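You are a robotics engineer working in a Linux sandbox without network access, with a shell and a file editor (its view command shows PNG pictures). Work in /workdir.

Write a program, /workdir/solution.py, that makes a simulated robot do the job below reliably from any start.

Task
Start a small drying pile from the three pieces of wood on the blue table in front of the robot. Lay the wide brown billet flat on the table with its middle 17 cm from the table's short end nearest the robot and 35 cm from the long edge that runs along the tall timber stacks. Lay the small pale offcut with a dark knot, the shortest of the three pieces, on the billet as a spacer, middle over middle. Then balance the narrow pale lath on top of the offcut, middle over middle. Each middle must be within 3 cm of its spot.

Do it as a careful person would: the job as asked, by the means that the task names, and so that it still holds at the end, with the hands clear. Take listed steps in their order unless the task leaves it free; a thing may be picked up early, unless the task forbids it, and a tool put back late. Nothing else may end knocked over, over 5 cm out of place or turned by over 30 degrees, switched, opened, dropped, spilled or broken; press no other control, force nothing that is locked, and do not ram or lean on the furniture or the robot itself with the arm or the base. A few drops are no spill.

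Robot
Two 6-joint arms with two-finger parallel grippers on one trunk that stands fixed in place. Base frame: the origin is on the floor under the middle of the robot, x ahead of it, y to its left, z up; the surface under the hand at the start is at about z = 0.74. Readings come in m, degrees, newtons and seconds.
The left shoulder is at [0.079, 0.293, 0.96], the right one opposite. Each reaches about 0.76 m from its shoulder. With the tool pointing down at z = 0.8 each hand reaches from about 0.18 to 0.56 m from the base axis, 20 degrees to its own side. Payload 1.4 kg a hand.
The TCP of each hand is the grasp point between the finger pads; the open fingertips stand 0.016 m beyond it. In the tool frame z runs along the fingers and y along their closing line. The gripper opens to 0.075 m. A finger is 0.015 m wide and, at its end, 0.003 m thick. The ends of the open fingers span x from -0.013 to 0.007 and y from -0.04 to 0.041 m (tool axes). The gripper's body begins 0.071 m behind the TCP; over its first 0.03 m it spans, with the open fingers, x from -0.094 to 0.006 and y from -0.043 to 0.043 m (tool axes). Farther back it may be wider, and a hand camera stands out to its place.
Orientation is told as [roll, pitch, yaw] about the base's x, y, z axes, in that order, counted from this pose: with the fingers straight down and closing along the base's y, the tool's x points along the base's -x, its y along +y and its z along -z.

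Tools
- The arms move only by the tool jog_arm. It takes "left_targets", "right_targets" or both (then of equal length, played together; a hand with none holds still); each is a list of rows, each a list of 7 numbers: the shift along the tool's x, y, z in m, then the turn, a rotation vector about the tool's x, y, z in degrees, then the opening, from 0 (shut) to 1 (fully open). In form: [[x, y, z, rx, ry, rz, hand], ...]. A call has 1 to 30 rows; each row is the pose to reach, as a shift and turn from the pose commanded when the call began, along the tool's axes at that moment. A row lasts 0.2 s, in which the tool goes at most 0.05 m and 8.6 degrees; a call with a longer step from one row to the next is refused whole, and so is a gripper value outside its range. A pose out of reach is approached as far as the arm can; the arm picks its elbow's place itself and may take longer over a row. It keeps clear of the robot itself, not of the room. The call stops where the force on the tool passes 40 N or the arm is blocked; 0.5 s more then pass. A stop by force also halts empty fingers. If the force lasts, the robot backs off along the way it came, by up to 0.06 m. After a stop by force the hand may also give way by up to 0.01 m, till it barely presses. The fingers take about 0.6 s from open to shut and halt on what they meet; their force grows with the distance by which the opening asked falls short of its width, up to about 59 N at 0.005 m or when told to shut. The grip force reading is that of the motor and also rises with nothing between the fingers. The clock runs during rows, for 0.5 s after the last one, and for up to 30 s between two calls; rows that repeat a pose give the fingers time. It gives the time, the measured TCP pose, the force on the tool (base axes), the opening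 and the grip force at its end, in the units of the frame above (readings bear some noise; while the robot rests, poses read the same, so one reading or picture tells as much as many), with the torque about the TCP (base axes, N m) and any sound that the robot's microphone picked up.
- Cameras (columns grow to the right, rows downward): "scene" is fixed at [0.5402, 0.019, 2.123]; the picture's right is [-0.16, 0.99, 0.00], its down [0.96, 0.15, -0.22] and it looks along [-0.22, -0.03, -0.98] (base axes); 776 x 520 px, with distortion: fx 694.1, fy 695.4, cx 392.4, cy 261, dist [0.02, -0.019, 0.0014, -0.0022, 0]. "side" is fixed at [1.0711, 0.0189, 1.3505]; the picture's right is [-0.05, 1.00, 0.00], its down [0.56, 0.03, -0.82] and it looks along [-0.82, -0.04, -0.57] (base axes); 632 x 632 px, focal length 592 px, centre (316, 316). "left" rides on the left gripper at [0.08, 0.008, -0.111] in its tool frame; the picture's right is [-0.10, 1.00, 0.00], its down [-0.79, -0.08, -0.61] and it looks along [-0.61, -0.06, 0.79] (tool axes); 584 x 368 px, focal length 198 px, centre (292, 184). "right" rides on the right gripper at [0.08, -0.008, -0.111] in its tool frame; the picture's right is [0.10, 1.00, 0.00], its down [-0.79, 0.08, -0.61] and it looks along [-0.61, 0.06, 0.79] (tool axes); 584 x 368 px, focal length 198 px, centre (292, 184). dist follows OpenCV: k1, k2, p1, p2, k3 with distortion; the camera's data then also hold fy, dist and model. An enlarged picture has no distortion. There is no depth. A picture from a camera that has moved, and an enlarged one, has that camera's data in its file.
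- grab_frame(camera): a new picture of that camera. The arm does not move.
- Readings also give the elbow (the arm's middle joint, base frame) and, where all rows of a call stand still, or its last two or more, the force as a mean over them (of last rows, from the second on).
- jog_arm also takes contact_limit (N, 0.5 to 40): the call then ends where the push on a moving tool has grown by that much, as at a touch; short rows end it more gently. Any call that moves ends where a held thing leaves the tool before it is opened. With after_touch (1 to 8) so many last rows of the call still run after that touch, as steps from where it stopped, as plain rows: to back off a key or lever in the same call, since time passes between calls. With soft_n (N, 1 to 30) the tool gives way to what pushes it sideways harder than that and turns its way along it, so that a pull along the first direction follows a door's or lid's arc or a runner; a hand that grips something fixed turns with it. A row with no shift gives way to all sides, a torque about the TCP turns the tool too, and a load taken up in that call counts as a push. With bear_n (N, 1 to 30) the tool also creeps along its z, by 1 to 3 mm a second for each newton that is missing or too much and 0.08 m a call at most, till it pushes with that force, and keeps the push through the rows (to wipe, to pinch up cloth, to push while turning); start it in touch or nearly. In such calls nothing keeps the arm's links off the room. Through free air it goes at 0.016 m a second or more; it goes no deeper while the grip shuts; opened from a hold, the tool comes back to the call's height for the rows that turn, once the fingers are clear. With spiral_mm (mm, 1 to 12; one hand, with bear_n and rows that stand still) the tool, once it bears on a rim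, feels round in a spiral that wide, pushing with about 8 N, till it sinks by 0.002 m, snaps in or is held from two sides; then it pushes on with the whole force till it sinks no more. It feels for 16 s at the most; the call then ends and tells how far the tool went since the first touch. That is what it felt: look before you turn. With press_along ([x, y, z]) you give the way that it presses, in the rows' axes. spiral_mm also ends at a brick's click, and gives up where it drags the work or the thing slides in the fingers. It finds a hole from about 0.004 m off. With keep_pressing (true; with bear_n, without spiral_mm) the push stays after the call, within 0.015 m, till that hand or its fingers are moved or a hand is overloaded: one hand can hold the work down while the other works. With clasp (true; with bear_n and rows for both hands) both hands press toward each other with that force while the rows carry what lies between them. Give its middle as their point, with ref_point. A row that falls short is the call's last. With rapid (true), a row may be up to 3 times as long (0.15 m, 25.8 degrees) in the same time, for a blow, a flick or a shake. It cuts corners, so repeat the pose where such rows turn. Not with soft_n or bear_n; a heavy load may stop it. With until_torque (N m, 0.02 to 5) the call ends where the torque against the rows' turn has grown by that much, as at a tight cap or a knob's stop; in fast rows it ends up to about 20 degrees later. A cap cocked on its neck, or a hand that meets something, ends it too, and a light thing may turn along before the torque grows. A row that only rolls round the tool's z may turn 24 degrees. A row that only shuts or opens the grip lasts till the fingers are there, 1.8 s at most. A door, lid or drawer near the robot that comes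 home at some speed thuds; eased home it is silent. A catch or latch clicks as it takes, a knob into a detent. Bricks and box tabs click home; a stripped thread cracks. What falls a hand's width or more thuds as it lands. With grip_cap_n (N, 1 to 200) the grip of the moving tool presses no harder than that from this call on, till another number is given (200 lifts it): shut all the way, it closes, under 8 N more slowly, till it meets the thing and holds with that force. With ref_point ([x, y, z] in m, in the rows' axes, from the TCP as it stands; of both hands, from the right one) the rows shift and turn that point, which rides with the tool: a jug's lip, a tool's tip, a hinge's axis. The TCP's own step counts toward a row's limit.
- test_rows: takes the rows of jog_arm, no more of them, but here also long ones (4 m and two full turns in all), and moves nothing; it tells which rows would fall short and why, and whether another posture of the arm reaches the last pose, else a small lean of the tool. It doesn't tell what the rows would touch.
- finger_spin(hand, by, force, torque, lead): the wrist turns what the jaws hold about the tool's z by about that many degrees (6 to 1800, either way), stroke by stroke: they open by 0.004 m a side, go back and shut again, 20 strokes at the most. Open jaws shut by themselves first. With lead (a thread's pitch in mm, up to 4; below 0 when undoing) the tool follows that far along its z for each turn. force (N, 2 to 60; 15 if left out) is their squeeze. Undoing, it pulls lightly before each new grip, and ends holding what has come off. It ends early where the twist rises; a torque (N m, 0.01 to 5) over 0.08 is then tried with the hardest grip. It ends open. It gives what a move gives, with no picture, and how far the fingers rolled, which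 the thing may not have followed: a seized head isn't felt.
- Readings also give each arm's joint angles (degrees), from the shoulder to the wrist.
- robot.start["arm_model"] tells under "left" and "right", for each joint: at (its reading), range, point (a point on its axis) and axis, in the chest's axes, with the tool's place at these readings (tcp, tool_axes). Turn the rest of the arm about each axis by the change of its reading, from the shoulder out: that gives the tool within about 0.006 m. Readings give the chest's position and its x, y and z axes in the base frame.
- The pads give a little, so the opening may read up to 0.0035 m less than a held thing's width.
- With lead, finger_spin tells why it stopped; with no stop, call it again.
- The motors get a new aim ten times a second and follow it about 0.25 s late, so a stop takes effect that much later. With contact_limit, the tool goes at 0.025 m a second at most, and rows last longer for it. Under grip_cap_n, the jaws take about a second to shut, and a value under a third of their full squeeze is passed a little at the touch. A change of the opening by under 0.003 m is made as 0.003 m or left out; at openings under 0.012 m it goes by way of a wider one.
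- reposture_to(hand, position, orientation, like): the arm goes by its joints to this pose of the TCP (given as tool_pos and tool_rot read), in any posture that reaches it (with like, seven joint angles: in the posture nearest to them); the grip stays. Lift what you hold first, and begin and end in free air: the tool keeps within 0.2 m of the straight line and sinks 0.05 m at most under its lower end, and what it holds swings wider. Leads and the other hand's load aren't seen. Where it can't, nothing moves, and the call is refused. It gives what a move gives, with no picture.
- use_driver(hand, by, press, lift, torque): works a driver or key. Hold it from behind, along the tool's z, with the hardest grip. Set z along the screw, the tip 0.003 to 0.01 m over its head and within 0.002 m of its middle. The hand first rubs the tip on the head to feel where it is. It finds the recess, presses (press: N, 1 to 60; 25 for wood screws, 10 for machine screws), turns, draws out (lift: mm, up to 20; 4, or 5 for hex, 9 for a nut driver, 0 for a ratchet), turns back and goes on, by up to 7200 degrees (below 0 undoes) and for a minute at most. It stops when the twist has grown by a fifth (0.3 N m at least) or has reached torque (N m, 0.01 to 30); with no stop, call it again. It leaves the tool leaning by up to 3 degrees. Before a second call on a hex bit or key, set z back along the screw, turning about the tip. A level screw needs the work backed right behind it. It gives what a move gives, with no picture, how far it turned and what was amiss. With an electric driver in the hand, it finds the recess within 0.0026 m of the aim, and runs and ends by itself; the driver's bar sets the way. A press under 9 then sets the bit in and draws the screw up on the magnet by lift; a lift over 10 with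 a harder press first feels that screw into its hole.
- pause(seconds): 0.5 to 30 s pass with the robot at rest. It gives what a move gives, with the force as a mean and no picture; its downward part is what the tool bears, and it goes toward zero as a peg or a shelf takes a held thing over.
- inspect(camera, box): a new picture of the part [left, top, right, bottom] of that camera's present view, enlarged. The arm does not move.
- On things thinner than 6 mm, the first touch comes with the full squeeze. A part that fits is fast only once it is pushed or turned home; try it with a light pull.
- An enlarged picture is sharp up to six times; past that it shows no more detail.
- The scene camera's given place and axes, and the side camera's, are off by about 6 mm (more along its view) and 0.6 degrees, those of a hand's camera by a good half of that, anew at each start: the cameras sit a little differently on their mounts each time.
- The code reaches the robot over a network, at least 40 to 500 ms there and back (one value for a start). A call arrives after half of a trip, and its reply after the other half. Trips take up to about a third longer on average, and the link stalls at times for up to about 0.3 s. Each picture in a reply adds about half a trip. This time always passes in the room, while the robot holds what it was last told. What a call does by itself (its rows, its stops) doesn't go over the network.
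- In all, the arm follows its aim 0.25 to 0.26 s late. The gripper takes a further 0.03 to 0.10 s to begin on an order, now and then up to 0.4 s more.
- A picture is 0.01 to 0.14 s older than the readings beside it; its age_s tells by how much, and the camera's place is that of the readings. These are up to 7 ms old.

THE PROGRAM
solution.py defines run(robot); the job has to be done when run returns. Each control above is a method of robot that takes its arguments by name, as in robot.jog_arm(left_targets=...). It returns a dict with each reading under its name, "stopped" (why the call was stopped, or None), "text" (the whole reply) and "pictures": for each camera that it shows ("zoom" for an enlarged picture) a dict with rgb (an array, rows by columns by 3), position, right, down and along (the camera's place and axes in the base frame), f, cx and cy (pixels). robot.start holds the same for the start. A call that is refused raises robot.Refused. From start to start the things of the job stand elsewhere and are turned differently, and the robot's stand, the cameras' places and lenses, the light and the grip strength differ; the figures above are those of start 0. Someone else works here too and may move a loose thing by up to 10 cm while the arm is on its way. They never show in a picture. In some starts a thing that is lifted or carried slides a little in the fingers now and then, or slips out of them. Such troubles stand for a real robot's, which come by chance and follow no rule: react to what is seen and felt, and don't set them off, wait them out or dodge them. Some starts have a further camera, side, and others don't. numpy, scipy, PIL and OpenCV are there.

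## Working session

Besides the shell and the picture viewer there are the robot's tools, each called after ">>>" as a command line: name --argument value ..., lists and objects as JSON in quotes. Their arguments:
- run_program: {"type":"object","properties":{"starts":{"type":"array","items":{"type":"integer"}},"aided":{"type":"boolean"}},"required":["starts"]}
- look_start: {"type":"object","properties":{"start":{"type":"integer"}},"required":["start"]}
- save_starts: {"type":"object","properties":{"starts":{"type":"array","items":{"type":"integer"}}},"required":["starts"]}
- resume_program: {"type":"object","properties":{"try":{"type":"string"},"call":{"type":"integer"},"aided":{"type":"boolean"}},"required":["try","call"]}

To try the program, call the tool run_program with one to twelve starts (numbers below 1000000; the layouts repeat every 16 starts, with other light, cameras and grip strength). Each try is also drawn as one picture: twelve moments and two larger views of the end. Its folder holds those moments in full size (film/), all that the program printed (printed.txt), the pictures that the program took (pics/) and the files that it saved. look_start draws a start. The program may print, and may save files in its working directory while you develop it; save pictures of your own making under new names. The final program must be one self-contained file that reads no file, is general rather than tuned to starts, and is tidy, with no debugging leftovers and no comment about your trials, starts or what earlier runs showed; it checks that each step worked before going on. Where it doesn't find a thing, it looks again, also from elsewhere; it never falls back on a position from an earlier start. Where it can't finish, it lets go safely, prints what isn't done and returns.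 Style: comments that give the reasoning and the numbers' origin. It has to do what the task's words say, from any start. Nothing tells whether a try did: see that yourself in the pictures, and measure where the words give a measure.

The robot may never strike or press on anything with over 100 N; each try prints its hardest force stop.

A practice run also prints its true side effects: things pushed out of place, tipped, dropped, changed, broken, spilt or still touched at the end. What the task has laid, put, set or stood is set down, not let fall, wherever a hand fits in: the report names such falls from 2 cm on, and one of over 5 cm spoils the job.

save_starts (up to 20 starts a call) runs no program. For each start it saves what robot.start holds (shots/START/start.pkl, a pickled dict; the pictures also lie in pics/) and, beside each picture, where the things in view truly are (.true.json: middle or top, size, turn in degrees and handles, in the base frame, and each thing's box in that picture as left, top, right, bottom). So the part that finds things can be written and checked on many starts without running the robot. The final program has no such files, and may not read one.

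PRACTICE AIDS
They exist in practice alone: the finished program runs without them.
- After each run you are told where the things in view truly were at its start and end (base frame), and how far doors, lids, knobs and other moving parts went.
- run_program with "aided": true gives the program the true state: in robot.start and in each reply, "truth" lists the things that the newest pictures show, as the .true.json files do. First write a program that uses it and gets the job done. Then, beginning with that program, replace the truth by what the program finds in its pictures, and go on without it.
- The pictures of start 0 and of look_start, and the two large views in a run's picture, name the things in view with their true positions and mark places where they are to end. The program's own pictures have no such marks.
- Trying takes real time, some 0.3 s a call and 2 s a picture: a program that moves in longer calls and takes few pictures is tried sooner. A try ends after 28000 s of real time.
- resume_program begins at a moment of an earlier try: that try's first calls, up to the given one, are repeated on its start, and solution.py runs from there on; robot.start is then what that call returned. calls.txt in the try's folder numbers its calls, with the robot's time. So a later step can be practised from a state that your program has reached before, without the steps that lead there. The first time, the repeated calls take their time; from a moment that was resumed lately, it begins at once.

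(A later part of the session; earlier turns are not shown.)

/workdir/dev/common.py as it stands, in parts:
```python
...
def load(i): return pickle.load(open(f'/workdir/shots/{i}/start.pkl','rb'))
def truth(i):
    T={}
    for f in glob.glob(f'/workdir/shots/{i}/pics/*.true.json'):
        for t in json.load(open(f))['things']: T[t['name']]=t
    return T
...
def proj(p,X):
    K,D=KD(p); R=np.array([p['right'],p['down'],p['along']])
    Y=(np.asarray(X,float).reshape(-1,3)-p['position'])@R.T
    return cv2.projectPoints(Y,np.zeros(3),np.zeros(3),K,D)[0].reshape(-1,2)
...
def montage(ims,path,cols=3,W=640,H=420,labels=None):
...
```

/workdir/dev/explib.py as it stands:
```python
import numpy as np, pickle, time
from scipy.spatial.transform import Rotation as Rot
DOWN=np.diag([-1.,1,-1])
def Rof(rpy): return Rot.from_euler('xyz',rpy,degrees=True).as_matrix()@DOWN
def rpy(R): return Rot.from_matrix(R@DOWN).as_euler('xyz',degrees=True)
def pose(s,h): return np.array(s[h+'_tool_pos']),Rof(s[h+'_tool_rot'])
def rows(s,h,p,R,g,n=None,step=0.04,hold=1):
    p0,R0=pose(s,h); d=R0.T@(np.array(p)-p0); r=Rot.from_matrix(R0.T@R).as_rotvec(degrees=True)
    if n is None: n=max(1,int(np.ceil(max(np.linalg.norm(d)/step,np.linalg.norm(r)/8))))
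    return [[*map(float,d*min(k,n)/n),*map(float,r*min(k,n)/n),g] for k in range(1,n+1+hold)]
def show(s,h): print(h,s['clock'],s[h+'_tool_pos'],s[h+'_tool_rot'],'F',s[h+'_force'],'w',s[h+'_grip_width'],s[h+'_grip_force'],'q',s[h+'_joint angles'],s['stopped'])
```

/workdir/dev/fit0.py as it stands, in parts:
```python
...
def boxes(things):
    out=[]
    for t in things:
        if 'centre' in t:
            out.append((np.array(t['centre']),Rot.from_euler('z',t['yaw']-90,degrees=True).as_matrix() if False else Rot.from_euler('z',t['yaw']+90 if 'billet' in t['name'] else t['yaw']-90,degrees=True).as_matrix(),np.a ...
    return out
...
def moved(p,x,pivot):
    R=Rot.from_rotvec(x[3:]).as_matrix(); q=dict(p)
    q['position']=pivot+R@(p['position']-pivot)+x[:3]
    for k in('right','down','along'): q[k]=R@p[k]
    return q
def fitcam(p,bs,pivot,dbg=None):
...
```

View /workdir/pics/o.png

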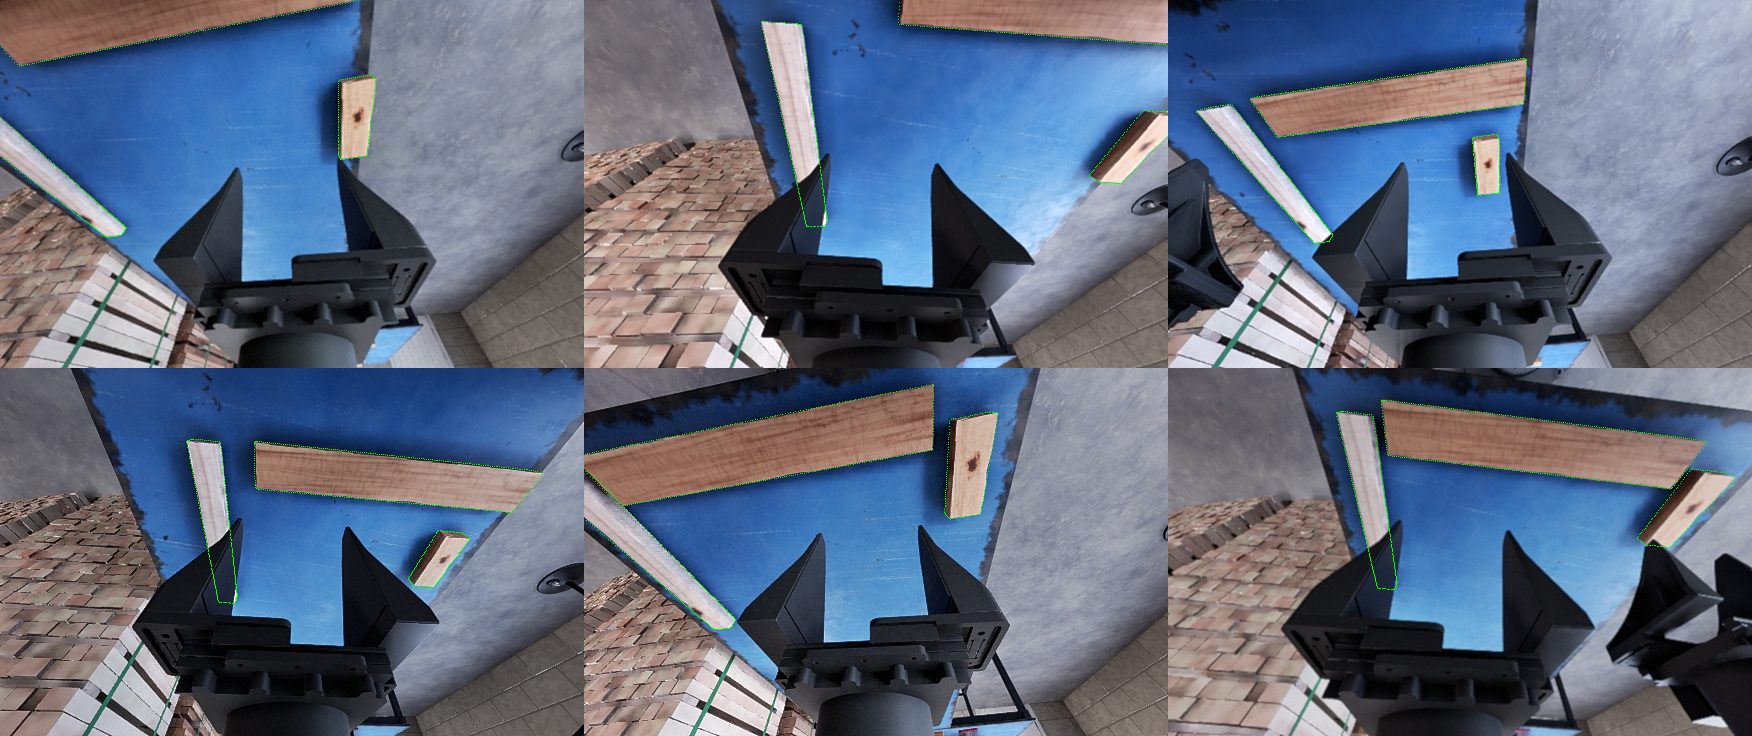

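```bash
cd /workdir; cat dev/explib.py > solution.py; cat >> solution.py <<'E'
def run(robot):
    s=robot.start; log=[]; T0=s['truth']
    def snap(s,c,tag):
        a=robot.grab_frame(camera=c); log.append((tag,c,{k:v for k,v in s.items() if k!='pictures'},a)); return a
    def go(h,p,R,g,**k):
        nonlocal s
        s=robot.jog_arm(**{h+'_targets':rows(s,h,p,R,g,**k)}); show(s,h)
    s=robot.jog_arm(left_targets=rows(s,'left',[0.28,0.5,0.98],Rof([0,0,30]),1,n=14),right_targets=rows(s,'right',[0.28,-0.5,0.98],Rof([0,0,-30]),1,n=14))
    snap(s,'scene','park')
    for h,k in (('left',1),('right',-1)):
        for p,pitch,yaw in (([0.28,0.24,0.93],0,0),([0.3,0.2,0.85],0,-40),([0.3,0.2,0.86],0,-85),([0.42,0.25,0.92],0,-90),([0.42,0.2,0.88],-20,-70),([0.40,0.05,0.88],-20,-100),([0.30,0.0,0.90],0,-80),([0.3,-0.03,0.87],0,-40),([0.28,0.0,0.92],0,0),([0.33,0.05,0.93],-20,10),([0.3,0.1,0.93],0,45),([0.28,0.24,0.93],0,0)):
            go(h,[p[0],p[1]*k-0.04,p[2]],Rof([0,pitch,yaw*k]),1); snap(s,h,'x')
        go(h,[0.28,0.5*k,0.98],Rof([0,0,30*k]),1)
    pickle.dump(log,open('log.pkl','wb'))
E
```

```text
(no output)
```

>>> run_program --starts '[4,5,2]' --aided true

```text
start 4: the program ran to its end; ended at 54 s after 52 calls; force stops 0; side effects: none; picture: runs/006_start4/film.png
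truly, at the start (base frame, m): wide wooden billet middle [0.357, 0.035, 0.749], turned 180.0 degrees; far table top top [0.42, -0.03, 0.74], turned 90.0 degrees; wooden offcut middle [0.471, 0.266, 0.751], turned 90.0 degrees; short pale lath middle [0.538, -0.29, 0.751], turned 90.0 degrees
truly, at the end (base frame, m): wide wooden billet middle [0.357, 0.035, 0.749], turned 180.0 degrees; far table top top [0.42, -0.03, 0.74], turned 90.0 degrees; wooden offcut middle [0.471, 0.266, 0.751], turned 90.0 degrees; short pale lath middle [0.538, -0.29, 0.751], turned 90.0 degrees
0.7] w 0.075 0.1 q [55.8, 53.2, 0.0, 52.2, 74.9, 90.1, 15.4] None
left 21.4 [0.2812, -0.0419, 0.9125] [0.5, 0.4, 0.1] F [-1.8, 0.9, -1.4] w 0.075 0.1 q [52.2, 38.3, 0.0, 68.8, 73.6, 90.0, 52.2] None
left 22.8 [0.3307, 0.0094, 0.9308] [-0.2, -19.9, 10.1] F [1.2, -3.4, 1.1] w 0.075 0.1 q [48.9, 23.2, 0.0, 86.9, 59.2, 106.9, 57.3] None
left 24.9 [0.3014, 0.0617, 0.932] [0.1, -0.4, 45.1] F [4.2, -2.5, 1.1] w 0.075 0.1 q [37.4, 16.2, 0.0, 97.0, 66.9, 90.4, 82.5] None
left 27.0 [0.2775, 0.1989, 0.9301] [-0.3, -0.1, 0.6] F [-1.2, -0.2, 0.2] w 0.075 0.1 q [20.9, 2.8, 0.0, 113.2, 63.9, 89.8, 21.5] None
left 29.5 [0.2795, 0.4993, 0.9796] [0.0, -0.3, 29.9] F [-2.4, -3.5, -2.1] w 0.075 0.0 q [-40.7, 14.4, 0.0, 88.4, 76.9, 89.9, -10.8] None
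right 31.5 [0.2805, -0.2796, 0.9305] [0.3, 0.3, 0.2] F [-0.4, -1.3, -0.9] w 0.075 0.1 q [4.3, 0.0, 0.0, 116.0, 64.3, 89.7, 4.1] None
right 33.4 [0.3018, -0.2406, 0.8526] [0.1, -0.5, 39.6] F [2.0, -0.5, 1.2] w 0.075 0.1 q [17.4, 10.7, 0.0, 123.1, 45.8, 89.8, -22.1] None
right 35.4 [0.2998, -0.2391, 0.8561] [0.2, 0.2, 84.9] F [3.6, 0.1, -0.6] w 0.075 0.1 q [23.3, 6.2, 0.0, 127.6, 46.5, 90.1, -61.6] None
right 37.1 [0.4165, -0.2875, 0.9233] [-0.4, 0.1, 90.4] F [-2.6, 0.3, -0.3] w 0.075 0.3 q [9.1, 20.1, 0.0, 93.7, 65.7, 90.2, -81.3] None
right 38.8 [0.4236, -0.2418, 0.8785] [0.5, -19.7, 70.4] F [2.7, 1.0, 1.0] w 0.075 0.0 q [7.0, 20.8, 0.0, 102.4, 48.2, 72.3, -62.1] None
right 40.5 [0.399, -0.0914, 0.8815] [-0.3, -20.0, 99.3] F [-0.8, -0.2, -0.2] w 0.075 0.1 q [29.6, 26.9, 0.0, 92.8, 52.8, 71.4, -68.4] None
right 42.2 [0.3, -0.0407, 0.8995] [0.3, -0.4, 80.1] F [-0.8, -0.2, -0.8] w 0.075 0.0 q [50.5, 27.9, 0.0, 88.0, 63.9, 89.5, -29.6] None
right 44.3 [0.2971, -0.0103, 0.8699] [0.0, 0.4, 40.8] F [-4.3, -3.3, -0.1] w 0.075 0.0 q [49.6, 36.1, 0.0, 82.3, 62.1, 89.9, 8.8] None
right 46.4 [0.2827, -0.0367, 0.9159] [0.1, -0.2, 0.1] F [2.2, 2.6, -0.6] w 0.075 0.1 q [44.7, 23.7, 0.0, 90.5, 65.7, 90.1, 44.7] None
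right 47.9 [0.3281, -0.0908, 0.9314] [-0.5, -19.5, -10.2] F [1.1, 2.8, 0.5] w 0.075 0.0 q [39.9, 10.4, 0.0, 103.5, 53.7, 105.2, 48.5] None
right 49.8 [0.3008, -0.14, 0.9294] [0.4, -0.5, -45.0] F [3.6, 3.8, 1.2] w 0.075 0.0 q [25.6, 7.0, 0.0, 108.7, 63.9, 90.3, 70.6] None
right 51.8 [0.2815, -0.2788, 0.9301] [0.0, 0.0, -0.3] F [3.2, 2.0, 0.8] w 0.075 0.0 q [4.5, 0.0, 0.0, 116.1, 63.9, 90.0, 4.8] None
right 53.9 [0.2741, -0.5022, 0.9793] [0.1, -0.2, -30.1] F [-3.7, 3.8, -1.9] w 0.075 0.0 q [-41.7, 14.1, 0.0, 88.8, 76.9, 89.8, -11.6] None

start 5: the program ran to its end; ended at 55 s after 52 calls; force stops 0; side effects: none; picture: runs/006_start5/film.png
truly, at the start (base frame, m): wide wooden billet middle [0.368, -0.003, 0.749], turned 180.0 degrees; far table top top [0.42, -0.08, 0.74], turned 90.0 degrees; wooden offcut middle [0.478, 0.229, 0.751], turned 90.0 degrees; short pale lath middle [0.527, -0.365, 0.751], turned 90.0 degrees
truly, at the end (base frame, m): wide wooden billet middle [0.368, -0.003, 0.749], turned 180.0 degrees; far table top top [0.42, -0.08, 0.74], turned 90.0 degrees; wooden offcut middle [0.478, 0.229, 0.751], turned 90.0 degrees; short pale lath middle [0.527, -0.365, 0.751], turned 90.0 degrees
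] w 0.075 0.0 q [55.6, 53.6, 0.0, 51.3, 74.9, 89.9, 15.3] None
left 21.8 [0.2797, -0.0388, 0.9133] [0.9, 0.5, -0.1] F [3.2, -5.5, 1.1] w 0.075 0.0 q [52.2, 37.8, 0.0, 69.5, 73.7, 90.1, 52.1] None
left 23.4 [0.3277, 0.0102, 0.9303] [0.1, -19.5, 10.1] F [3.7, -4.2, 2.0] w 0.075 0.0 q [49.0, 23.1, 0.0, 87.0, 59.7, 106.7, 57.7] None
left 25.4 [0.3016, 0.0606, 0.9302] [-0.3, -0.6, 44.9] F [2.7, -2.5, -0.9] w 0.075 0.1 q [37.6, 16.1, 0.0, 97.4, 66.1, 90.6, 82.5] None
left 27.5 [0.2804, 0.1996, 0.9301] [-0.3, 0.2, 0.6] F [2.6, -1.4, 0.5] w 0.075 0.0 q [20.5, 3.6, 0.0, 112.4, 64.1, 89.7, 21.2] None
left 30.1 [0.2802, 0.5005, 0.9801] [-0.2, -0.6, 29.8] F [-1.2, -2.2, -0.6] w 0.075 0.1 q [-40.9, 14.6, 0.0, 87.9, 77.0, 89.7, -11.1] None
right 32.1 [0.2779, -0.2819, 0.9306] [0.5, 0.2, 0.5] F [1.6, 0.1, 2.1] w 0.075 0.0 q [3.7, -0.7, 0.0, 116.6, 64.3, 89.5, 3.2] None
right 34.0 [0.3007, -0.2381, 0.8513] [-0.3, -0.6, 39.5] F [2.4, 0.3, 1.3] w 0.075 0.1 q [18.2, 10.5, 0.0, 123.6, 45.2, 90.1, -21.4] None
right 36.2 [0.3021, -0.2408, 0.8573] [0.5, 0.3, 84.8] F [2.7, 0.2, 0.1] w 0.075 0.1 q [22.8, 6.5, 0.0, 126.9, 47.2, 90.0, -62.0] None
right 37.9 [0.4167, -0.2892, 0.9212] [-0.2, 0.1, 90.5] F [-5.5, -0.6, -1.8] w 0.075 0.0 q [8.8, 20.3, 0.0, 94.0, 65.5, 90.2, -81.7] None
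right 39.7 [0.4233, -0.2395, 0.8802] [0.3, -19.5, 70.2] F [3.2, -0.1, 0.8] w 0.075 0.1 q [7.4, 20.5, 0.0, 102.4, 48.2, 72.6, -61.5] None
right 41.5 [0.3993, -0.0914, 0.8813] [-0.5, -20.3, 99.7] F [-4.5, -2.0, -0.8] w 0.075 0.0 q [29.4, 26.8, 0.0, 93.1, 52.5, 71.2, -68.8] None
right 43.2 [0.2983, -0.039, 0.9001] [0.2, -0.4, 80.2] F [-2.4, -3.7, 0.0] w 0.075 0.1 q [50.9, 27.9, 0.0, 87.9, 64.0, 89.6, -29.3] None
right 45.4 [0.3002, -0.0106, 0.872] [-0.2, 0.4, 40.7] F [-3.6, -3.1, 0.0] w 0.075 0.1 q [49.3, 36.3, 0.0, 81.5, 62.7, 90.2, 8.7] None
right 47.5 [0.2814, -0.037, 0.9151] [0.0, -0.2, -0.4] F [4.6, 5.9, 1.5] w 0.075 0.1 q [44.8, 23.4, 0.0, 91.0, 65.4, 90.2, 45.1] None
right 49.1 [0.3289, -0.0904, 0.9313] [0.0, -19.6, -10.2] F [4.2, 4.7, 1.2] w 0.075 0.0 q [39.8, 10.2, 0.0, 103.8, 53.1, 104.9, 48.2] None
right 51.1 [0.3024, -0.1407, 0.9289] [0.1, -0.8, -44.8] F [3.0, 2.0, 0.5] w 0.075 0.1 q [25.5, 7.4, 0.0, 108.2, 64.0, 90.8, 70.3] None
right 53.2 [0.2799, -0.2804, 0.9314] [-0.2, 0.1, -0.5] F [2.9, 1.1, -0.5] w 0.075 0.0 q [4.3, -0.3, 0.0, 116.0, 64.4, 90.1, 4.7] None
right 55.4 [0.2761, -0.4997, 0.9753] [0.1, 0.4, -29.8] F [-2.7, 1.9, -1.8] w 0.075 0.1 q [-41.1, 14.6, 0.0, 89.2, 76.6, 90.0, -11.3] None

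start 2: the program ran to its end; ended at 65 s after 52 calls; force stops 0; side effects: none; picture: runs/006_start2/film.png
truly, at the start (base frame, m): wide wooden billet middle [0.271, -0.037, 0.749], turned 180.0 degrees; far table top top [0.37, -0.03, 0.74], turned 90.0 degrees; wooden offcut middle [0.341, 0.233, 0.751], turned 90.0 degrees; short pale lath middle [0.429, -0.297, 0.751], turned 90.0 degrees
truly, at the end (base frame, m): wide wooden billet middle [0.271, -0.037, 0.749], turned 180.0 degrees; far table top top [0.37, -0.03, 0.74], turned 90.0 degrees; wooden offcut middle [0.341, 0.233, 0.751], turned 90.0 degrees; short pale lath middle [0.429, -0.297, 0.751], turned 90.0 degrees
[55.7, 52.9, 0.0, 52.3, 75.0, 90.3, 15.7] None
left 25.0 [0.2803, -0.0404, 0.9117] [1.1, 0.5, -0.1] F [2.7, -4.3, 0.6] w 0.0749 0.0 q [52.2, 38.4, 0.0, 68.8, 73.9, 90.2, 52.2] None
left 26.9 [0.3264, 0.0091, 0.9307] [-0.1, -19.8, 10.0] F [5.8, -7.1, 1.5] w 0.0749 0.0 q [49.3, 22.8, 0.0, 87.5, 59.2, 106.8, 57.7] None
left 29.4 [0.3058, 0.0607, 0.9301] [-0.6, -0.7, 44.8] F [2.2, -3.2, 0.5] w 0.0749 0.0 q [37.2, 16.5, 0.0, 96.9, 65.9, 90.6, 82.0] None
left 31.9 [0.2785, 0.2001, 0.931] [0.1, 0.6, 0.8] F [3.3, -2.3, 0.6] w 0.0749 0.1 q [20.6, 3.6, 0.0, 112.2, 64.8, 89.9, 21.4] None
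left 34.7 [0.2807, 0.4994, 0.9754] [-0.5, 0.1, 29.8] F [-2.6, -3.0, 0.0] w 0.0749 0.1 q [-40.8, 15.1, 0.0, 88.4, 76.6, 89.5, -11.0] None
right 36.9 [0.2792, -0.2786, 0.9301] [0.7, 0.1, 0.3] F [2.1, -0.5, 1.4] w 0.0749 0.1 q [4.2, -0.5, 0.0, 116.5, 64.0, 89.3, 4.0] None
right 39.2 [0.3014, -0.241, 0.8513] [0.0, -0.3, 39.1] F [0.5, -0.4, 1.5] w 0.0749 0.0 q [17.4, 11.0, 0.0, 123.2, 45.6, 89.9, -21.7] None
right 41.7 [0.3012, -0.2397, 0.8557] [0.3, 0.6, 85.3] F [2.6, 1.0, -0.5] w 0.0749 0.1 q [23.3, 6.5, 0.0, 127.4, 46.6, 90.4, -62.0] None
right 43.8 [0.4151, -0.2888, 0.9223] [-0.2, -0.1, 90.1] F [-7.2, -0.9, -1.8] w 0.0749 0.0 q [8.8, 20.0, 0.0, 94.2, 65.6, 90.0, -81.3] None
right 45.9 [0.4209, -0.2406, 0.878] [0.3, -19.4, 70.5] F [3.3, 0.7, 0.2] w 0.0749 0.1 q [7.4, 20.2, 0.0, 103.2, 47.8, 72.6, -61.8] None
right 48.0 [0.4004, -0.0916, 0.8833] [-0.6, -20.3, 99.6] F [-3.8, -1.1, 0.0] w 0.0749 0.1 q [29.3, 26.7, 0.0, 92.6, 53.0, 71.1, -68.9] None
right 50.2 [0.298, -0.0392, 0.9009] [0.3, -0.4, 80.7] F [-2.6, -4.6, 0.3] w 0.0749 0.0 q [50.9, 27.8, 0.0, 87.8, 64.2, 89.5, -29.8] None
right 52.7 [0.3019, -0.0117, 0.8706] [-0.1, 0.1, 40.1] F [-3.2, -3.4, 0.0] w 0.0749 0.0 q [49.0, 36.1, 0.0, 81.9, 62.0, 90.1, 9.0] None
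right 55.2 [0.2809, -0.0368, 0.9145] [-0.5, 0.0, -0.2] F [1.0, 1.4, -0.2] w 0.0749 0.0 q [44.9, 23.9, 0.0, 90.5, 65.9, 90.3, 45.1] None
right 57.1 [0.3279, -0.0919, 0.9331] [-0.2, -19.5, -9.9] F [2.7, 1.7, 0.3] w 0.0749 0.0 q [39.7, 10.0, 0.0, 103.7, 53.6, 104.9, 47.9] None
right 59.4 [0.3036, -0.1408, 0.9287] [0.3, -0.5, -45.0] F [1.8, 0.3, -0.7] w 0.0749 0.0 q [25.2, 7.5, 0.0, 108.2, 63.8, 90.4, 70.3] None
right 61.9 [0.2797, -0.2768, 0.9285] [0.3, 0.1, -0.4] F [2.8, 1.1, -0.1] w 0.0749 0.1 q [4.8, -0.2, 0.0, 116.6, 63.7, 89.7, 5.2] None
right 64.4 [0.2787, -0.501, 0.9801] [0.1, -0.2, -30.1] F [-3.8, 3.1, -1.7] w 0.0749 0.1 q [-41.0, 14.7, 0.0, 87.9, 77.2, 89.9, -10.9] None
```

```bash
cd /workdir; cat > dev/err1.py <<'E'
from fit0 import *
np.set_printoptions(precision=1,suppress=True,linewidth=160)
def fk(m,q):
    R=np.eye(3);t=np.zeros(3);J=[]
    for a,p,q0,qq in zip(m['axis'],m['point'],m['at'],q):
        a=R@np.array(a,float);p=R@np.array(p)+t
        if np.linalg.norm(a)<.5: continue
        J.append((a,p)); Rj=Rot.from_rotvec(a*np.radians(qq-q0)).as_matrix(); R=Rj@R; t=Rj@(t-p)+p
    tcp=R@m['tcp']+t
    return tcp,np.array([np.r_[np.cross(a,tcp-p),a] for a,p in J]).T
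out={}
for st in (4,5,2):
    L=pickle.load(open(f'/workdir/runs/006_start{st}/log.pkl','rb')); bs=boxes(truth(st).values()); M=load(st)['arm_model']
    for h in('left','right'):
        D=[]
        for tag,c,s,a in L:
            if c!=h: continue
            x,n=fitcam(a['pictures'][c],bs,np.array(s[c+'_tool_pos']))
            D.append((x,n,fk(M[h],s[h+'_joint angles'])[1],pose(s,h)[1]))
        out[st,h]=D
        A=[];b=[]
        W=np.r_[[1/.002]*3,[1/.006]*3]
        for x,n,J,R in D:
            if n<100: continue
            A.append(W[:,None]*np.c_[J,np.r_[R,np.zeros((3,3))]]); b.append(W*x)
        A=np.vstack(A+[np.diag([1/.04]*6+[1/.01]*3)]);b=np.r_[np.concatenate(b),np.zeros(9)]
        w=np.linalg.lstsq(A,b,rcond=None)[0]; print(st,h,'joint off',np.degrees(w[:6]),'mount',w[6:]*1000)
        S=np.r_[[1000]*3,[57.3]*3]
        r=np.array([(x-np.c_[J,np.r_[R,np.zeros((3,3))]]@w)*S for x,n,J,R in D if n>=100]); print('   rms',np.sqrt((r**2).mean(0)))
        if st==4:
          for x,n,J,R in D: print('    ',n,x*S,' tool',R.T@x[:3]*1000,R.T@x[3:]*57.3,' res',(x-np.c_[J,np.r_[R,np.zeros((3,3))]]@w)*S)
pickle.dump(out,open('/workdir/dev/err1.pkl','wb'))
E
cd dev; python3 err1.py
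```

```text
4 left joint off [ 1.8 -2.   1.5 -2.7  0.4 -1.2] mount [ 5.8 -2.5  4.7]
   rms [1.4 4.2 4.1 0.7 0.5 0.2]
     269 [-4.6 -7.9  2.2 -0.9 -3.6 -2.7]  tool [ 4.7 -7.9 -2.1] [ 0.8 -3.6  2.7]  res [-0.6  1.1  6.5 -0.1 -0.4  0.3]
     115 [-4.4 -6.2  3.2 -2.3 -2.9 -2.8]  tool [-0.6 -7.6 -3.2] [-0.  -3.8  2.8]  res [-0.3  1.1  5.2 -1.   0.1  0.1]
     121 [-2.9 -7.4 -0.4 -2.3 -2.9 -2.7]  tool [-7.1 -3.5  0.3] [-2.7 -2.6  2.6]  res [-1.7 -3.1  1.4 -0.7 -0.   0.3]
     187 [ 0.3 -6.6  0.9 -1.5 -2.8 -3.1]  tool [-6.6  0.3 -0.9] [-2.8 -1.5  3. ]  res [-1.  -0.4 -0.3 -0.7  0.4 -0.1]
     137 [ -3.5 -21.4  -0.5  -0.5  -4.6  -2.8]  tool [-17.8 -10.3   6.9] [-3.  -1.9  4. ]  res [ -2.4 -12.4  -1.4   0.1  -1.    0. ]
     156 [-3.2 -6.  -0.4 -2.2 -4.2 -2.3]  tool [-5.8 -2.2  2.6] [-3.4 -1.5  3.7]  res [ 0.7  3.9 -3.1 -0.4 -1.   0.5]
     160 [-6.6 -5.  -3.3 -3.1 -1.9 -3.2]  tool [-3.9 -7.4  3.4] [-1.3 -3.3  3.2]  res [ 1.7  2.3 -5.4 -0.5  0.3 -0.2]
     127 [-13.4  -7.3   1.   -1.4  -2.6  -2.7]  tool [  5.4 -14.3  -1. ] [-0.7 -2.9  2.7]  res [-1.9  3.5 -1.7  1.  -0.5  0.3]
     165 [-10.6 -11.8  -4.5  -1.7  -3.   -3.1]  tool [ 10.6 -11.8   4.5] [ 1.7 -3.   3.1]  res [ 1.   1.  -6.1  0.6 -0.6 -0.2]
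     287 [ -9.7 -11.5   0.2  -0.8  -1.9  -3.1]  tool [10.8 -9.6 -4.1] [ 2.1 -1.7  2.5]  res [-1.7  2.6 -0.9  1.   0.5 -0.3]
     196 [ -5.4 -14.   -0.4  -1.2  -2.8  -2.9]  tool [13.7 -6.   0.3] [ 2.8 -1.2  2.8]  res [0.2 0.9 0.  0.5 0.1 0.1]
     271 [-5.7 -9.4  2.7 -0.7 -3.7 -2.8]  tool [ 5.8 -9.3 -2.6] [ 0.7 -3.7  2.9]  res [-1.7 -0.3  7.   0.1 -0.5  0.1]
4 right joint off [ 0.5 -0.8  2.5 -3.3 -0.7 -0.7] mount [-1.4  4.  -8.3]
   rms [1.9 2.6 2.3 0.7 0.6 0.2]
     264 [ 3.2  3.9  1.4  1.3 -1.2  1.1]  tool [-3.2  3.9 -1.4] [-1.2 -1.2 -1.1]  res [ 0.6 -3.5  1.6  0.5  0.3 -0.2]
     136 [-2.1  4.3 -1.5  2.5 -2.   1.1]  tool [-1.1  4.6  1.5] [-0.6 -3.1 -1.1]  res [ 0.7 -3.1 -2.8  1.4 -0.6 -0.2]
     129 [-6.4  5.7 -1.9  1.8 -2.1  1. ]  tool [-5.1  6.9  1.9] [ 1.9 -2.  -1. ]  res [-1.3  0.2 -3.1  0.6 -0.8 -0.3]
     198 [-5.   8.1  1.7  0.2 -1.5  1.4]  tool [-8.2  5.  -1.8] [ 1.5 -0.2 -1.4]  res [-3.1  1.2  0.1 -0.7 -0.   0.1]
     159 [-4.3  5.8  3.1  0.4 -2.2  1.5]  tool [-4.8  6.  -1.6] [ 1.4 -1.1 -2. ]  res [-0.9  0.6 -0.1 -0.4 -0.5  0.1]
     100 [-4.2  0.3  2.1  1.3 -1.3  1.2]  tool [-1.6  4.1 -1.6] [ 1.  -1.  -1.7]  res [ 0.6 -3.4 -1.4 -0.1  0.  -0.1]
     141 [-3.6  8.8  1.   1.5  0.4  1.4]  tool [-8.1  5.1 -1. ] [-0.6 -1.4 -1.4]  res [ 2.1  1.9 -0.5 -0.2  0.9  0.1]
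     142 [-6.8 14.3 -0.9  0.4 -1.8  0.8]  tool [-4.2 15.3  0.9] [ 0.9 -1.6 -0.8]  res [-2.8  5.9 -3.  -1.3 -1.2 -0.4]
     228 [-1.4  9.6  1.1  1.5 -0.6  1.3]  tool [ 1.3  9.6 -1. ] [-1.5 -0.6 -1.3]  res [-0.4  1.4 -0.9 -0.1  0.1  0. ]
     252 [-1.9  9.3  4.   1.  -0.3  1.5]  tool [ 2.   8.8 -5. ] [-1.5 -0.1 -1.1]  res [ 0.6  0.4  1.8 -0.3  0.5  0.1]
     229 [-1.7  4.5  5.   1.7 -1.8  1.6]  tool [ 4.3  2.1 -5.1] [-2.5 -0.  -1.5]  res [-4.1 -1.5  3.4  0.5 -0.6  0.3]
     254 [ 2.9  6.1  4.2  1.  -0.9  1.4]  tool [-2.9  6.1 -4.2] [-1.  -0.9 -1.4]  res [ 0.3 -1.4  4.3  0.2  0.7  0.1]
5 left joint off [-1.6  2.1 -2.2  3.6 -2.  -0.4] mount [ 4.   1.  -0.5]
   rms [1.5 3.1 3.3 0.5 0.8 0.3]
5 right joint off [ 0.  -2.1  2.8 -2.6 -0.6  2.2] mount [-0.6  3.7 -0.4]
   rms [1.8 4.3 4.1 1.1 1.  0.4]
2 left joint off [ 0.1  2.6 -2.   2.   1.4 -3.7] mount [ 3.6  7.4 -8.1]
   rms [2.1 3.2 2.5 0.4 0.6 0.3]
2 right joint off [ 0.5  0.  -0.4  0.9  2.3  0.3] mount [-2.9  6.8  5.7]
   rms [1.2 1.  1.7 0.7 0.5 0.2]
```

```bash
cd /workdir/dev; cat > col.py <<'E'
from fit0 import *
import collections
np.set_printoptions(precision=2,suppress=True,linewidth=160)
S=collections.defaultdict(list)
for i in range(40):
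    s=load(i);T=truth(i); names=[n for n in T if 'centre' in T[n]]; bs=boxes([T[n] for n in names])
    for cam,p in s['pictures'].items():
        piv=np.array(s[cam+'_tool_pos']) if cam in('left','right') else np.array([.4,0,.75])
        try: x,n=fitcam(p,bs,piv)
        except Exception as e: print(i,cam,e); continue
        q=moved(p,x,piv); H,W=p['rgb'].shape[:2]
        def samp(X):
            u=proj(q,X); ok=(u[:,0]>0)&(u[:,0]<W-1)&(u[:,1]>0)&(u[:,1]<H-1); u=np.round(u[ok]).astype(int)
            c=p['rgb'][u[:,1],u[:,0]].astype(float); return c[c.max(1)>70]
        for n,(c,R,h) in zip(names,bs):
            g=np.array([[a,b,1] for a in np.linspace(-.9,.9,30) for b in np.linspace(-.6,.6,5)])
            cc=samp(c+(g*h)@R.T)
            if len(cc)>110:
                m=np.median(cc,0); ch=np.log((cc[:,0]+8)/(cc[:,2]+8))
                S[n.split()[-1],'hand' if cam in('left','right') else cam].append(np.r_[m,np.percentile(ch,[15,50,85])])
        g=T['far table top']['top']; cc=samp(np.array([[g[0]+a,g[1]+b,.74] for a in np.linspace(0.1,.4,20) for b in np.linspace(-.1,.15,20)]))
        ch=np.log((cc[:,0]+8)/(cc[:,2]+8))
        S['table','hand' if cam in('left','right') else cam].append(np.r_[np.median(cc,0),np.percentile(ch,[15,50,85])])
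        if cam in('scene','side'): S['err',cam].append(np.r_[x[:3]*1000,np.degrees(x[3:])])
for k in sorted(S):
    a=np.array(S[k]); print(k,len(a),'min',a.min(0),'\n              med',np.median(a,0),'\n              max',a.max(0))
print([i for i in range(40) if 'side' not in load(i)['pictures']])
E
python3 col.py
```

```text
('billet', 'hand') 72 min [92.   61.   51.    0.16  0.25  0.37] 
              med [163.25 119.25 105.5    0.31   0.4    0.47] 
              max [210.5  170.   156.5    0.5    0.54   0.58]
('billet', 'scene') 21 min [109.    74.    65.    -0.08   0.34   0.38] 
              med [167.5  120.   102.     0.35   0.43   0.48] 
              max [192.   142.   128.     0.49   0.55   0.6 ]
('billet', 'side') 39 min [103.    66.    54.     0.22   0.28   0.35] 
              med [161.   117.    98.     0.41   0.45   0.49] 
              max [207.   157.5  137.     0.52   0.57   0.62]
('err', 'scene') 40 min [-15.79 -11.54 -10.7   -1.32  -1.95  -0.62] 
              med [-2.48  1.11 -0.21 -0.32 -0.38  0.06] 
              max [16.16 22.3  19.3   1.48  1.46  0.59]
('err', 'side') 40 min [ -6.73 -12.29 -10.59  -0.73  -1.53  -0.61] 
              med [ 3.86  2.65 -0.56  0.02  0.07 -0.09] 
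              max [16.37 10.61 17.89  0.53  0.99  0.35]
('lath', 'hand') 46 min [142.   131.5  130.    -0.64  -0.02   0.  ] 
              med [221.5  207.5  210.5    0.01   0.04   0.07] 
              max [247.   235.   240.     0.12   0.14   0.16]
('lath', 'scene') 34 min [195.   182.   178.    -0.29  -0.     0.01] 
              med [222.5  209.   211.     0.     0.04   0.07] 
              max [249.   237.   243.5    0.15   0.18   0.21]
('lath', 'side') 40 min [186.   183.   189.    -0.04  -0.02   0.  ] 
              med [224.   211.5  215.     0.01   0.04   0.06] 
              max [252.   244.   253.     0.11   0.13   0.16]
('offcut', 'hand') 60 min [151.   128.   113.    -0.01   0.01   0.03] 
              med [229.5  202.5  189.5    0.16   0.19   0.23] 
              max [255.   243.   226.5    0.28   0.35   0.43]
('offcut', 'scene') 37 min [205.   163.   141.5    0.01   0.1    0.13] 
              med [228.   200.   183.     0.17   0.21   0.26] 
              max [254.   228.   208.     0.33   0.36   0.45]
('offcut', 'side') 40 min [191.   158.   138.     0.1    0.12   0.17] 
              med [233.   202.   185.75   0.18   0.21   0.28] 
              max [255.   232.   212.     0.29   0.32   0.4 ]
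('table', 'hand') 80 min [ 56.   100.   139.    -1.03  -0.89  -0.78] 
              med [ 95.5  160.5  221.    -0.89  -0.77  -0.64] 
              max [122.   192.   252.    -0.75  -0.64  -0.2 ]
('table', 'scene') 40 min [ 67.   125.   182.    -1.13  -1.05  -0.96] 
              med [ 79.   148.   214.5   -1.02  -0.94  -0.85] 
              max [ 97.   179.   253.    -0.87  -0.81  -0.72]
('table', 'side') 40 min [ 69.   134.   194.    -1.12  -1.06  -0.96] 
              med [ 83.5  155.   219.5   -1.01  -0.92  -0.82] 
              max [109.   174.   252.    -0.76  -0.65  -0.52]
[]
```

```bash
cd /workdir; cat dev/explib.py > solution.py; cat >> solution.py <<'E'
def run(robot):
    s=robot.start; log=[]
    def snap(s,c,tag):
        a=robot.grab_frame(camera=c); log.append((tag,c,{k:v for k,v in s.items() if k!='pictures'},a)); return a
    s=robot.jog_arm(left_targets=rows(s,'left',[0.26,0.53,0.93],Rof([0,0,-30]),1,n=16),right_targets=rows(s,'right',[0.26,-0.53,0.93],Rof([0,0,30]),1,n=16))
    for c in ('scene','left','right'): snap(s,c,'park')
    for h in ('left','right'):
        a=robot.inspect(camera=h,box=[212,125,372,226]); log.append(('tips',h,s,a))
    pickle.dump(log,open('log.pkl','wb'))
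E
```

```text
(no output)
```

>>> run_program --starts '[0,1,3,6,8,9,10,11,12,13,14,15]' --aided true

```text
start 0: the program ran to its end; ended at 5 s after 6 calls; force stops 0; side effects: none; picture: runs/007_start0/film.png
truly, at the start (base frame, m): wide wooden billet middle [0.228, 0.066, 0.749], turned -180.0 degrees; far table top top [0.37, -0.03, 0.74], turned 90.0 degrees; wooden offcut middle [0.412, 0.29, 0.751], turned 90.0 degrees; short pale lath middle [0.44, -0.293, 0.751], turned 90.0 degrees
truly, at the end (base frame, m): wide wooden billet middle [0.228, 0.066, 0.749], turned -180.0 degrees; far table top top [0.37, -0.03, 0.74], turned 90.0 degrees; wooden offcut middle [0.412, 0.29, 0.751], turned 90.0 degrees; short pale lath middle [0.44, -0.293, 0.751], turned 90.0 degrees

start 1: the program ran to its end; ended at 6 s after 6 calls; force stops 0; side effects: none; picture: runs/007_start1/film.png
truly, at the start (base frame, m): wide wooden billet middle [0.311, 0.023, 0.749], turned 180.0 degrees; far table top top [0.32, -0.08, 0.74], turned 90.0 degrees; wooden offcut middle [0.464, 0.176, 0.751], turned 90.0 degrees; short pale lath middle [0.456, -0.27, 0.751], turned 90.0 degrees
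truly, at the end (base frame, m): wide wooden billet middle [0.311, 0.023, 0.749], turned 180.0 degrees; far table top top [0.32, -0.08, 0.74], turned 90.0 degrees; wooden offcut middle [0.464, 0.176, 0.751], turned 90.0 degrees; short pale lath middle [0.456, -0.27, 0.751], turned 90.0 degrees

start 3: the program ran to its end; ended at 6 s after 6 calls; force stops 0; side effects: none; picture: runs/007_start3/film.png
truly, at the start (base frame, m): wide wooden billet middle [0.235, -0.136, 0.749], turned 180.0 degrees; far table top top [0.37, -0.13, 0.74], turned 90.0 degrees; wooden offcut middle [0.261, 0.174, 0.751], turned 90.0 degrees; short pale lath middle [0.467, -0.302, 0.751], turned 90.0 degrees
truly, at the end (base frame, m): wide wooden billet middle [0.235, -0.136, 0.749], turned 180.0 degrees; far table top top [0.37, -0.13, 0.74], turned 90.0 degrees; wooden offcut middle [0.261, 0.174, 0.751], turned 90.0 degrees; short pale lath middle [0.467, -0.302, 0.751], turned 90.0 degrees

start 6: the program ran to its end; ended at 5 s after 6 calls; force stops 0; side effects: none; picture: runs/007_start6/film.png
truly, at the start (base frame, m): wide wooden billet middle [0.248, -0.122, 0.749], turned 180.0 degrees; far table top top [0.37, -0.13, 0.74], turned 90.0 degrees; wooden offcut middle [0.313, 0.162, 0.751], turned 90.0 degrees; short pale lath middle [0.437, -0.423, 0.751], turned 90.0 degrees
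truly, at the end (base frame, m): wide wooden billet middle [0.248, -0.122, 0.749], turned 180.0 degrees; far table top top [0.37, -0.13, 0.74], turned 90.0 degrees; wooden offcut middle [0.313, 0.162, 0.751], turned 90.0 degrees; short pale lath middle [0.437, -0.423, 0.751], turned 90.0 degrees

start 8: the program ran to its end; ended at 6 s after 6 calls; force stops 0; side effects: none; picture: runs/007_start8/film.png
truly, at the start (base frame, m): wide wooden billet middle [0.405, -0.008, 0.749], turned 180.0 degrees; far table top top [0.37, -0.08, 0.74], turned 90.0 degrees; wooden offcut middle [0.52, 0.179, 0.751], turned 90.0 degrees; short pale lath middle [0.69, -0.29, 0.751], turned 90.0 degrees
truly, at the end (base frame, m): wide wooden billet middle [0.405, -0.008, 0.749], turned 180.0 degrees; far table top top [0.37, -0.08, 0.74], turned 90.0 degrees; wooden offcut middle [0.52, 0.179, 0.751], turned 90.0 degrees; short pale lath middle [0.69, -0.29, 0.751], turned 90.0 degrees

start 9: the program ran to its end; ended at 5 s after 6 calls; force stops 0; side effects: none; picture: runs/007_start9/film.png
truly, at the start (base frame, m): wide wooden billet middle [0.186, -0.086, 0.749], turned 180.0 degrees; far table top top [0.32, -0.08, 0.74], turned 90.0 degrees; wooden offcut middle [0.332, 0.193, 0.751], turned 90.0 degrees; short pale lath middle [0.346, -0.366, 0.751], turned 90.0 degrees
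truly, at the end (base frame, m): wide wooden billet middle [0.186, -0.086, 0.749], turned 180.0 degrees; far table top top [0.32, -0.08, 0.74], turned 90.0 degrees; wooden offcut middle [0.332, 0.193, 0.751], turned 90.0 degrees; short pale lath middle [0.346, -0.366, 0.751], turned 90.0 degrees

start 10: the program ran to its end; ended at 5 s after 6 calls; force stops 0; side effects: none; picture: runs/007_start10/film.png
truly, at the start (base frame, m): wide wooden billet middle [0.34, 0.1, 0.749], turned 180.0 degrees; far table top top [0.47, 0.02, 0.74], turned 90.0 degrees; wooden offcut middle [0.463, 0.282, 0.751], turned 90.0 degrees; short pale lath middle [0.609, -0.277, 0.751], turned 90.0 degrees
truly, at the end (base frame, m): wide wooden billet middle [0.34, 0.1, 0.749], turned 180.0 degrees; far table top top [0.47, 0.02, 0.74], turned 90.0 degrees; wooden offcut middle [0.463, 0.282, 0.751], turned 90.0 degrees; short pale lath middle [0.609, -0.277, 0.751], turned 90.0 degrees

start 11: the program ran to its end; ended at 5 s after 6 calls; force stops 0; side effects: none; picture: runs/007_start11/film.png
truly, at the start (base frame, m): wide wooden billet middle [0.241, 0.027, 0.749], turned 180.0 degrees; far table top top [0.37, -0.08, 0.74], turned 90.0 degrees; wooden offcut middle [0.456, 0.238, 0.751], turned 90.0 degrees; short pale lath middle [0.505, -0.358, 0.751], turned 90.0 degrees
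truly, at the end (base frame, m): wide wooden billet middle [0.241, 0.027, 0.749], turned 180.0 degrees; far table top top [0.37, -0.08, 0.74], turned 90.0 degrees; wooden offcut middle [0.456, 0.238, 0.751], turned 90.0 degrees; short pale lath middle [0.505, -0.358, 0.751], turned 90.0 degrees

start 12: the program ran to its end; ended at 7 s after 6 calls; force stops 0; side effects: none; picture: runs/007_start12/film.png
truly, at the start (base frame, m): wide wooden billet middle [0.261, -0.041, 0.749], turned 180.0 degrees; far table top top [0.37, -0.08, 0.74], turned 90.0 degrees; wooden offcut middle [0.294, 0.219, 0.751], turned 90.0 degrees; short pale lath middle [0.444, -0.393, 0.751], turned 90.0 degrees
truly, at the end (base frame, m): wide wooden billet middle [0.261, -0.041, 0.749], turned 180.0 degrees; far table top top [0.37, -0.08, 0.74], turned 90.0 degrees; wooden offcut middle [0.294, 0.219, 0.751], turned 90.0 degrees; short pale lath middle [0.444, -0.393, 0.751], turned 90.0 degrees

start 13: the program ran to its end; ended at 4 s after 6 calls; force stops 0; side effects: none; picture: runs/007_start13/film.png
truly, at the start (base frame, m): wide wooden billet middle [0.317, -0.018, 0.749], turned 180.0 degrees; far table top top [0.42, -0.03, 0.74], turned 90.0 degrees; wooden offcut middle [0.425, 0.264, 0.751], turned 90.0 degrees; short pale lath middle [0.569, -0.161, 0.751], turned 90.0 degrees
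truly, at the end (base frame, m): wide wooden billet middle [0.317, -0.018, 0.749], turned 180.0 degrees; far table top top [0.42, -0.03, 0.74], turned 90.0 degrees; wooden offcut middle [0.425, 0.264, 0.751], turned 90.0 degrees; short pale lath middle [0.569, -0.161, 0.751], turned 90.0 degrees

start 14: the program ran to its end; ended at 6 s after 6 calls; force stops 0; side effects: none; picture: runs/007_start14/film.png
truly, at the start (base frame, m): wide wooden billet middle [0.241, -0.055, 0.749], turned 180.0 degrees; far table top top [0.37, -0.08, 0.74], turned 90.0 degrees; wooden offcut middle [0.341, 0.24, 0.751], turned 90.0 degrees; short pale lath middle [0.509, -0.394, 0.751], turned 90.0 degrees
truly, at the end (base frame, m): wide wooden billet middle [0.241, -0.055, 0.749], turned 180.0 degrees; far table top top [0.37, -0.08, 0.74], turned 90.0 degrees; wooden offcut middle [0.341, 0.24, 0.751], turned 90.0 degrees; short pale lath middle [0.509, -0.394, 0.751], turned 90.0 degrees

start 15: the program ran to its end; ended at 6 s after 6 calls; force stops 0; side effects: none; picture: runs/007_start15/film.png
truly, at the start (base frame, m): wide wooden billet middle [0.235, -0.031, 0.749], turned 180.0 degrees; far table top top [0.37, -0.08, 0.74], turned 90.0 degrees; wooden offcut middle [0.433, 0.197, 0.751], turned 90.0 degrees; short pale lath middle [0.518, -0.247, 0.751], turned 90.0 degrees
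truly, at the end (base frame, m): wide wooden billet middle [0.235, -0.031, 0.749], turned 180.0 degrees; far table top top [0.37, -0.08, 0.74], turned 90.0 degrees; wooden offcut middle [0.433, 0.197, 0.751], turned 90.0 degrees; short pale lath middle [0.518, -0.247, 0.751], turned 90.0 degrees
```

```bash
cd /workdir/dev; python3 - <<'E'
from common import *
ims=[];lab=[];t=[]
for i in (1,8,9,10,14,15):
    L=pickle.load(open(f'/workdir/runs/007_start{i}/log.pkl','rb'))
    ims.append(L[0][3]['pictures']['scene']['rgb']);lab.append(i)
for i,k in ((0,3),(3,4),(6,4)):
    L=pickle.load(open(f'/workdir/runs/007_start{i}/log.pkl','rb'))
    ims.append(L[k][3]['pictures']['zoom']['rgb']);lab.append(i)
montage(ims,'/workdir/pics/o.png',W=560,H=375,labels=lab)
E
```

```text
(no output)
```

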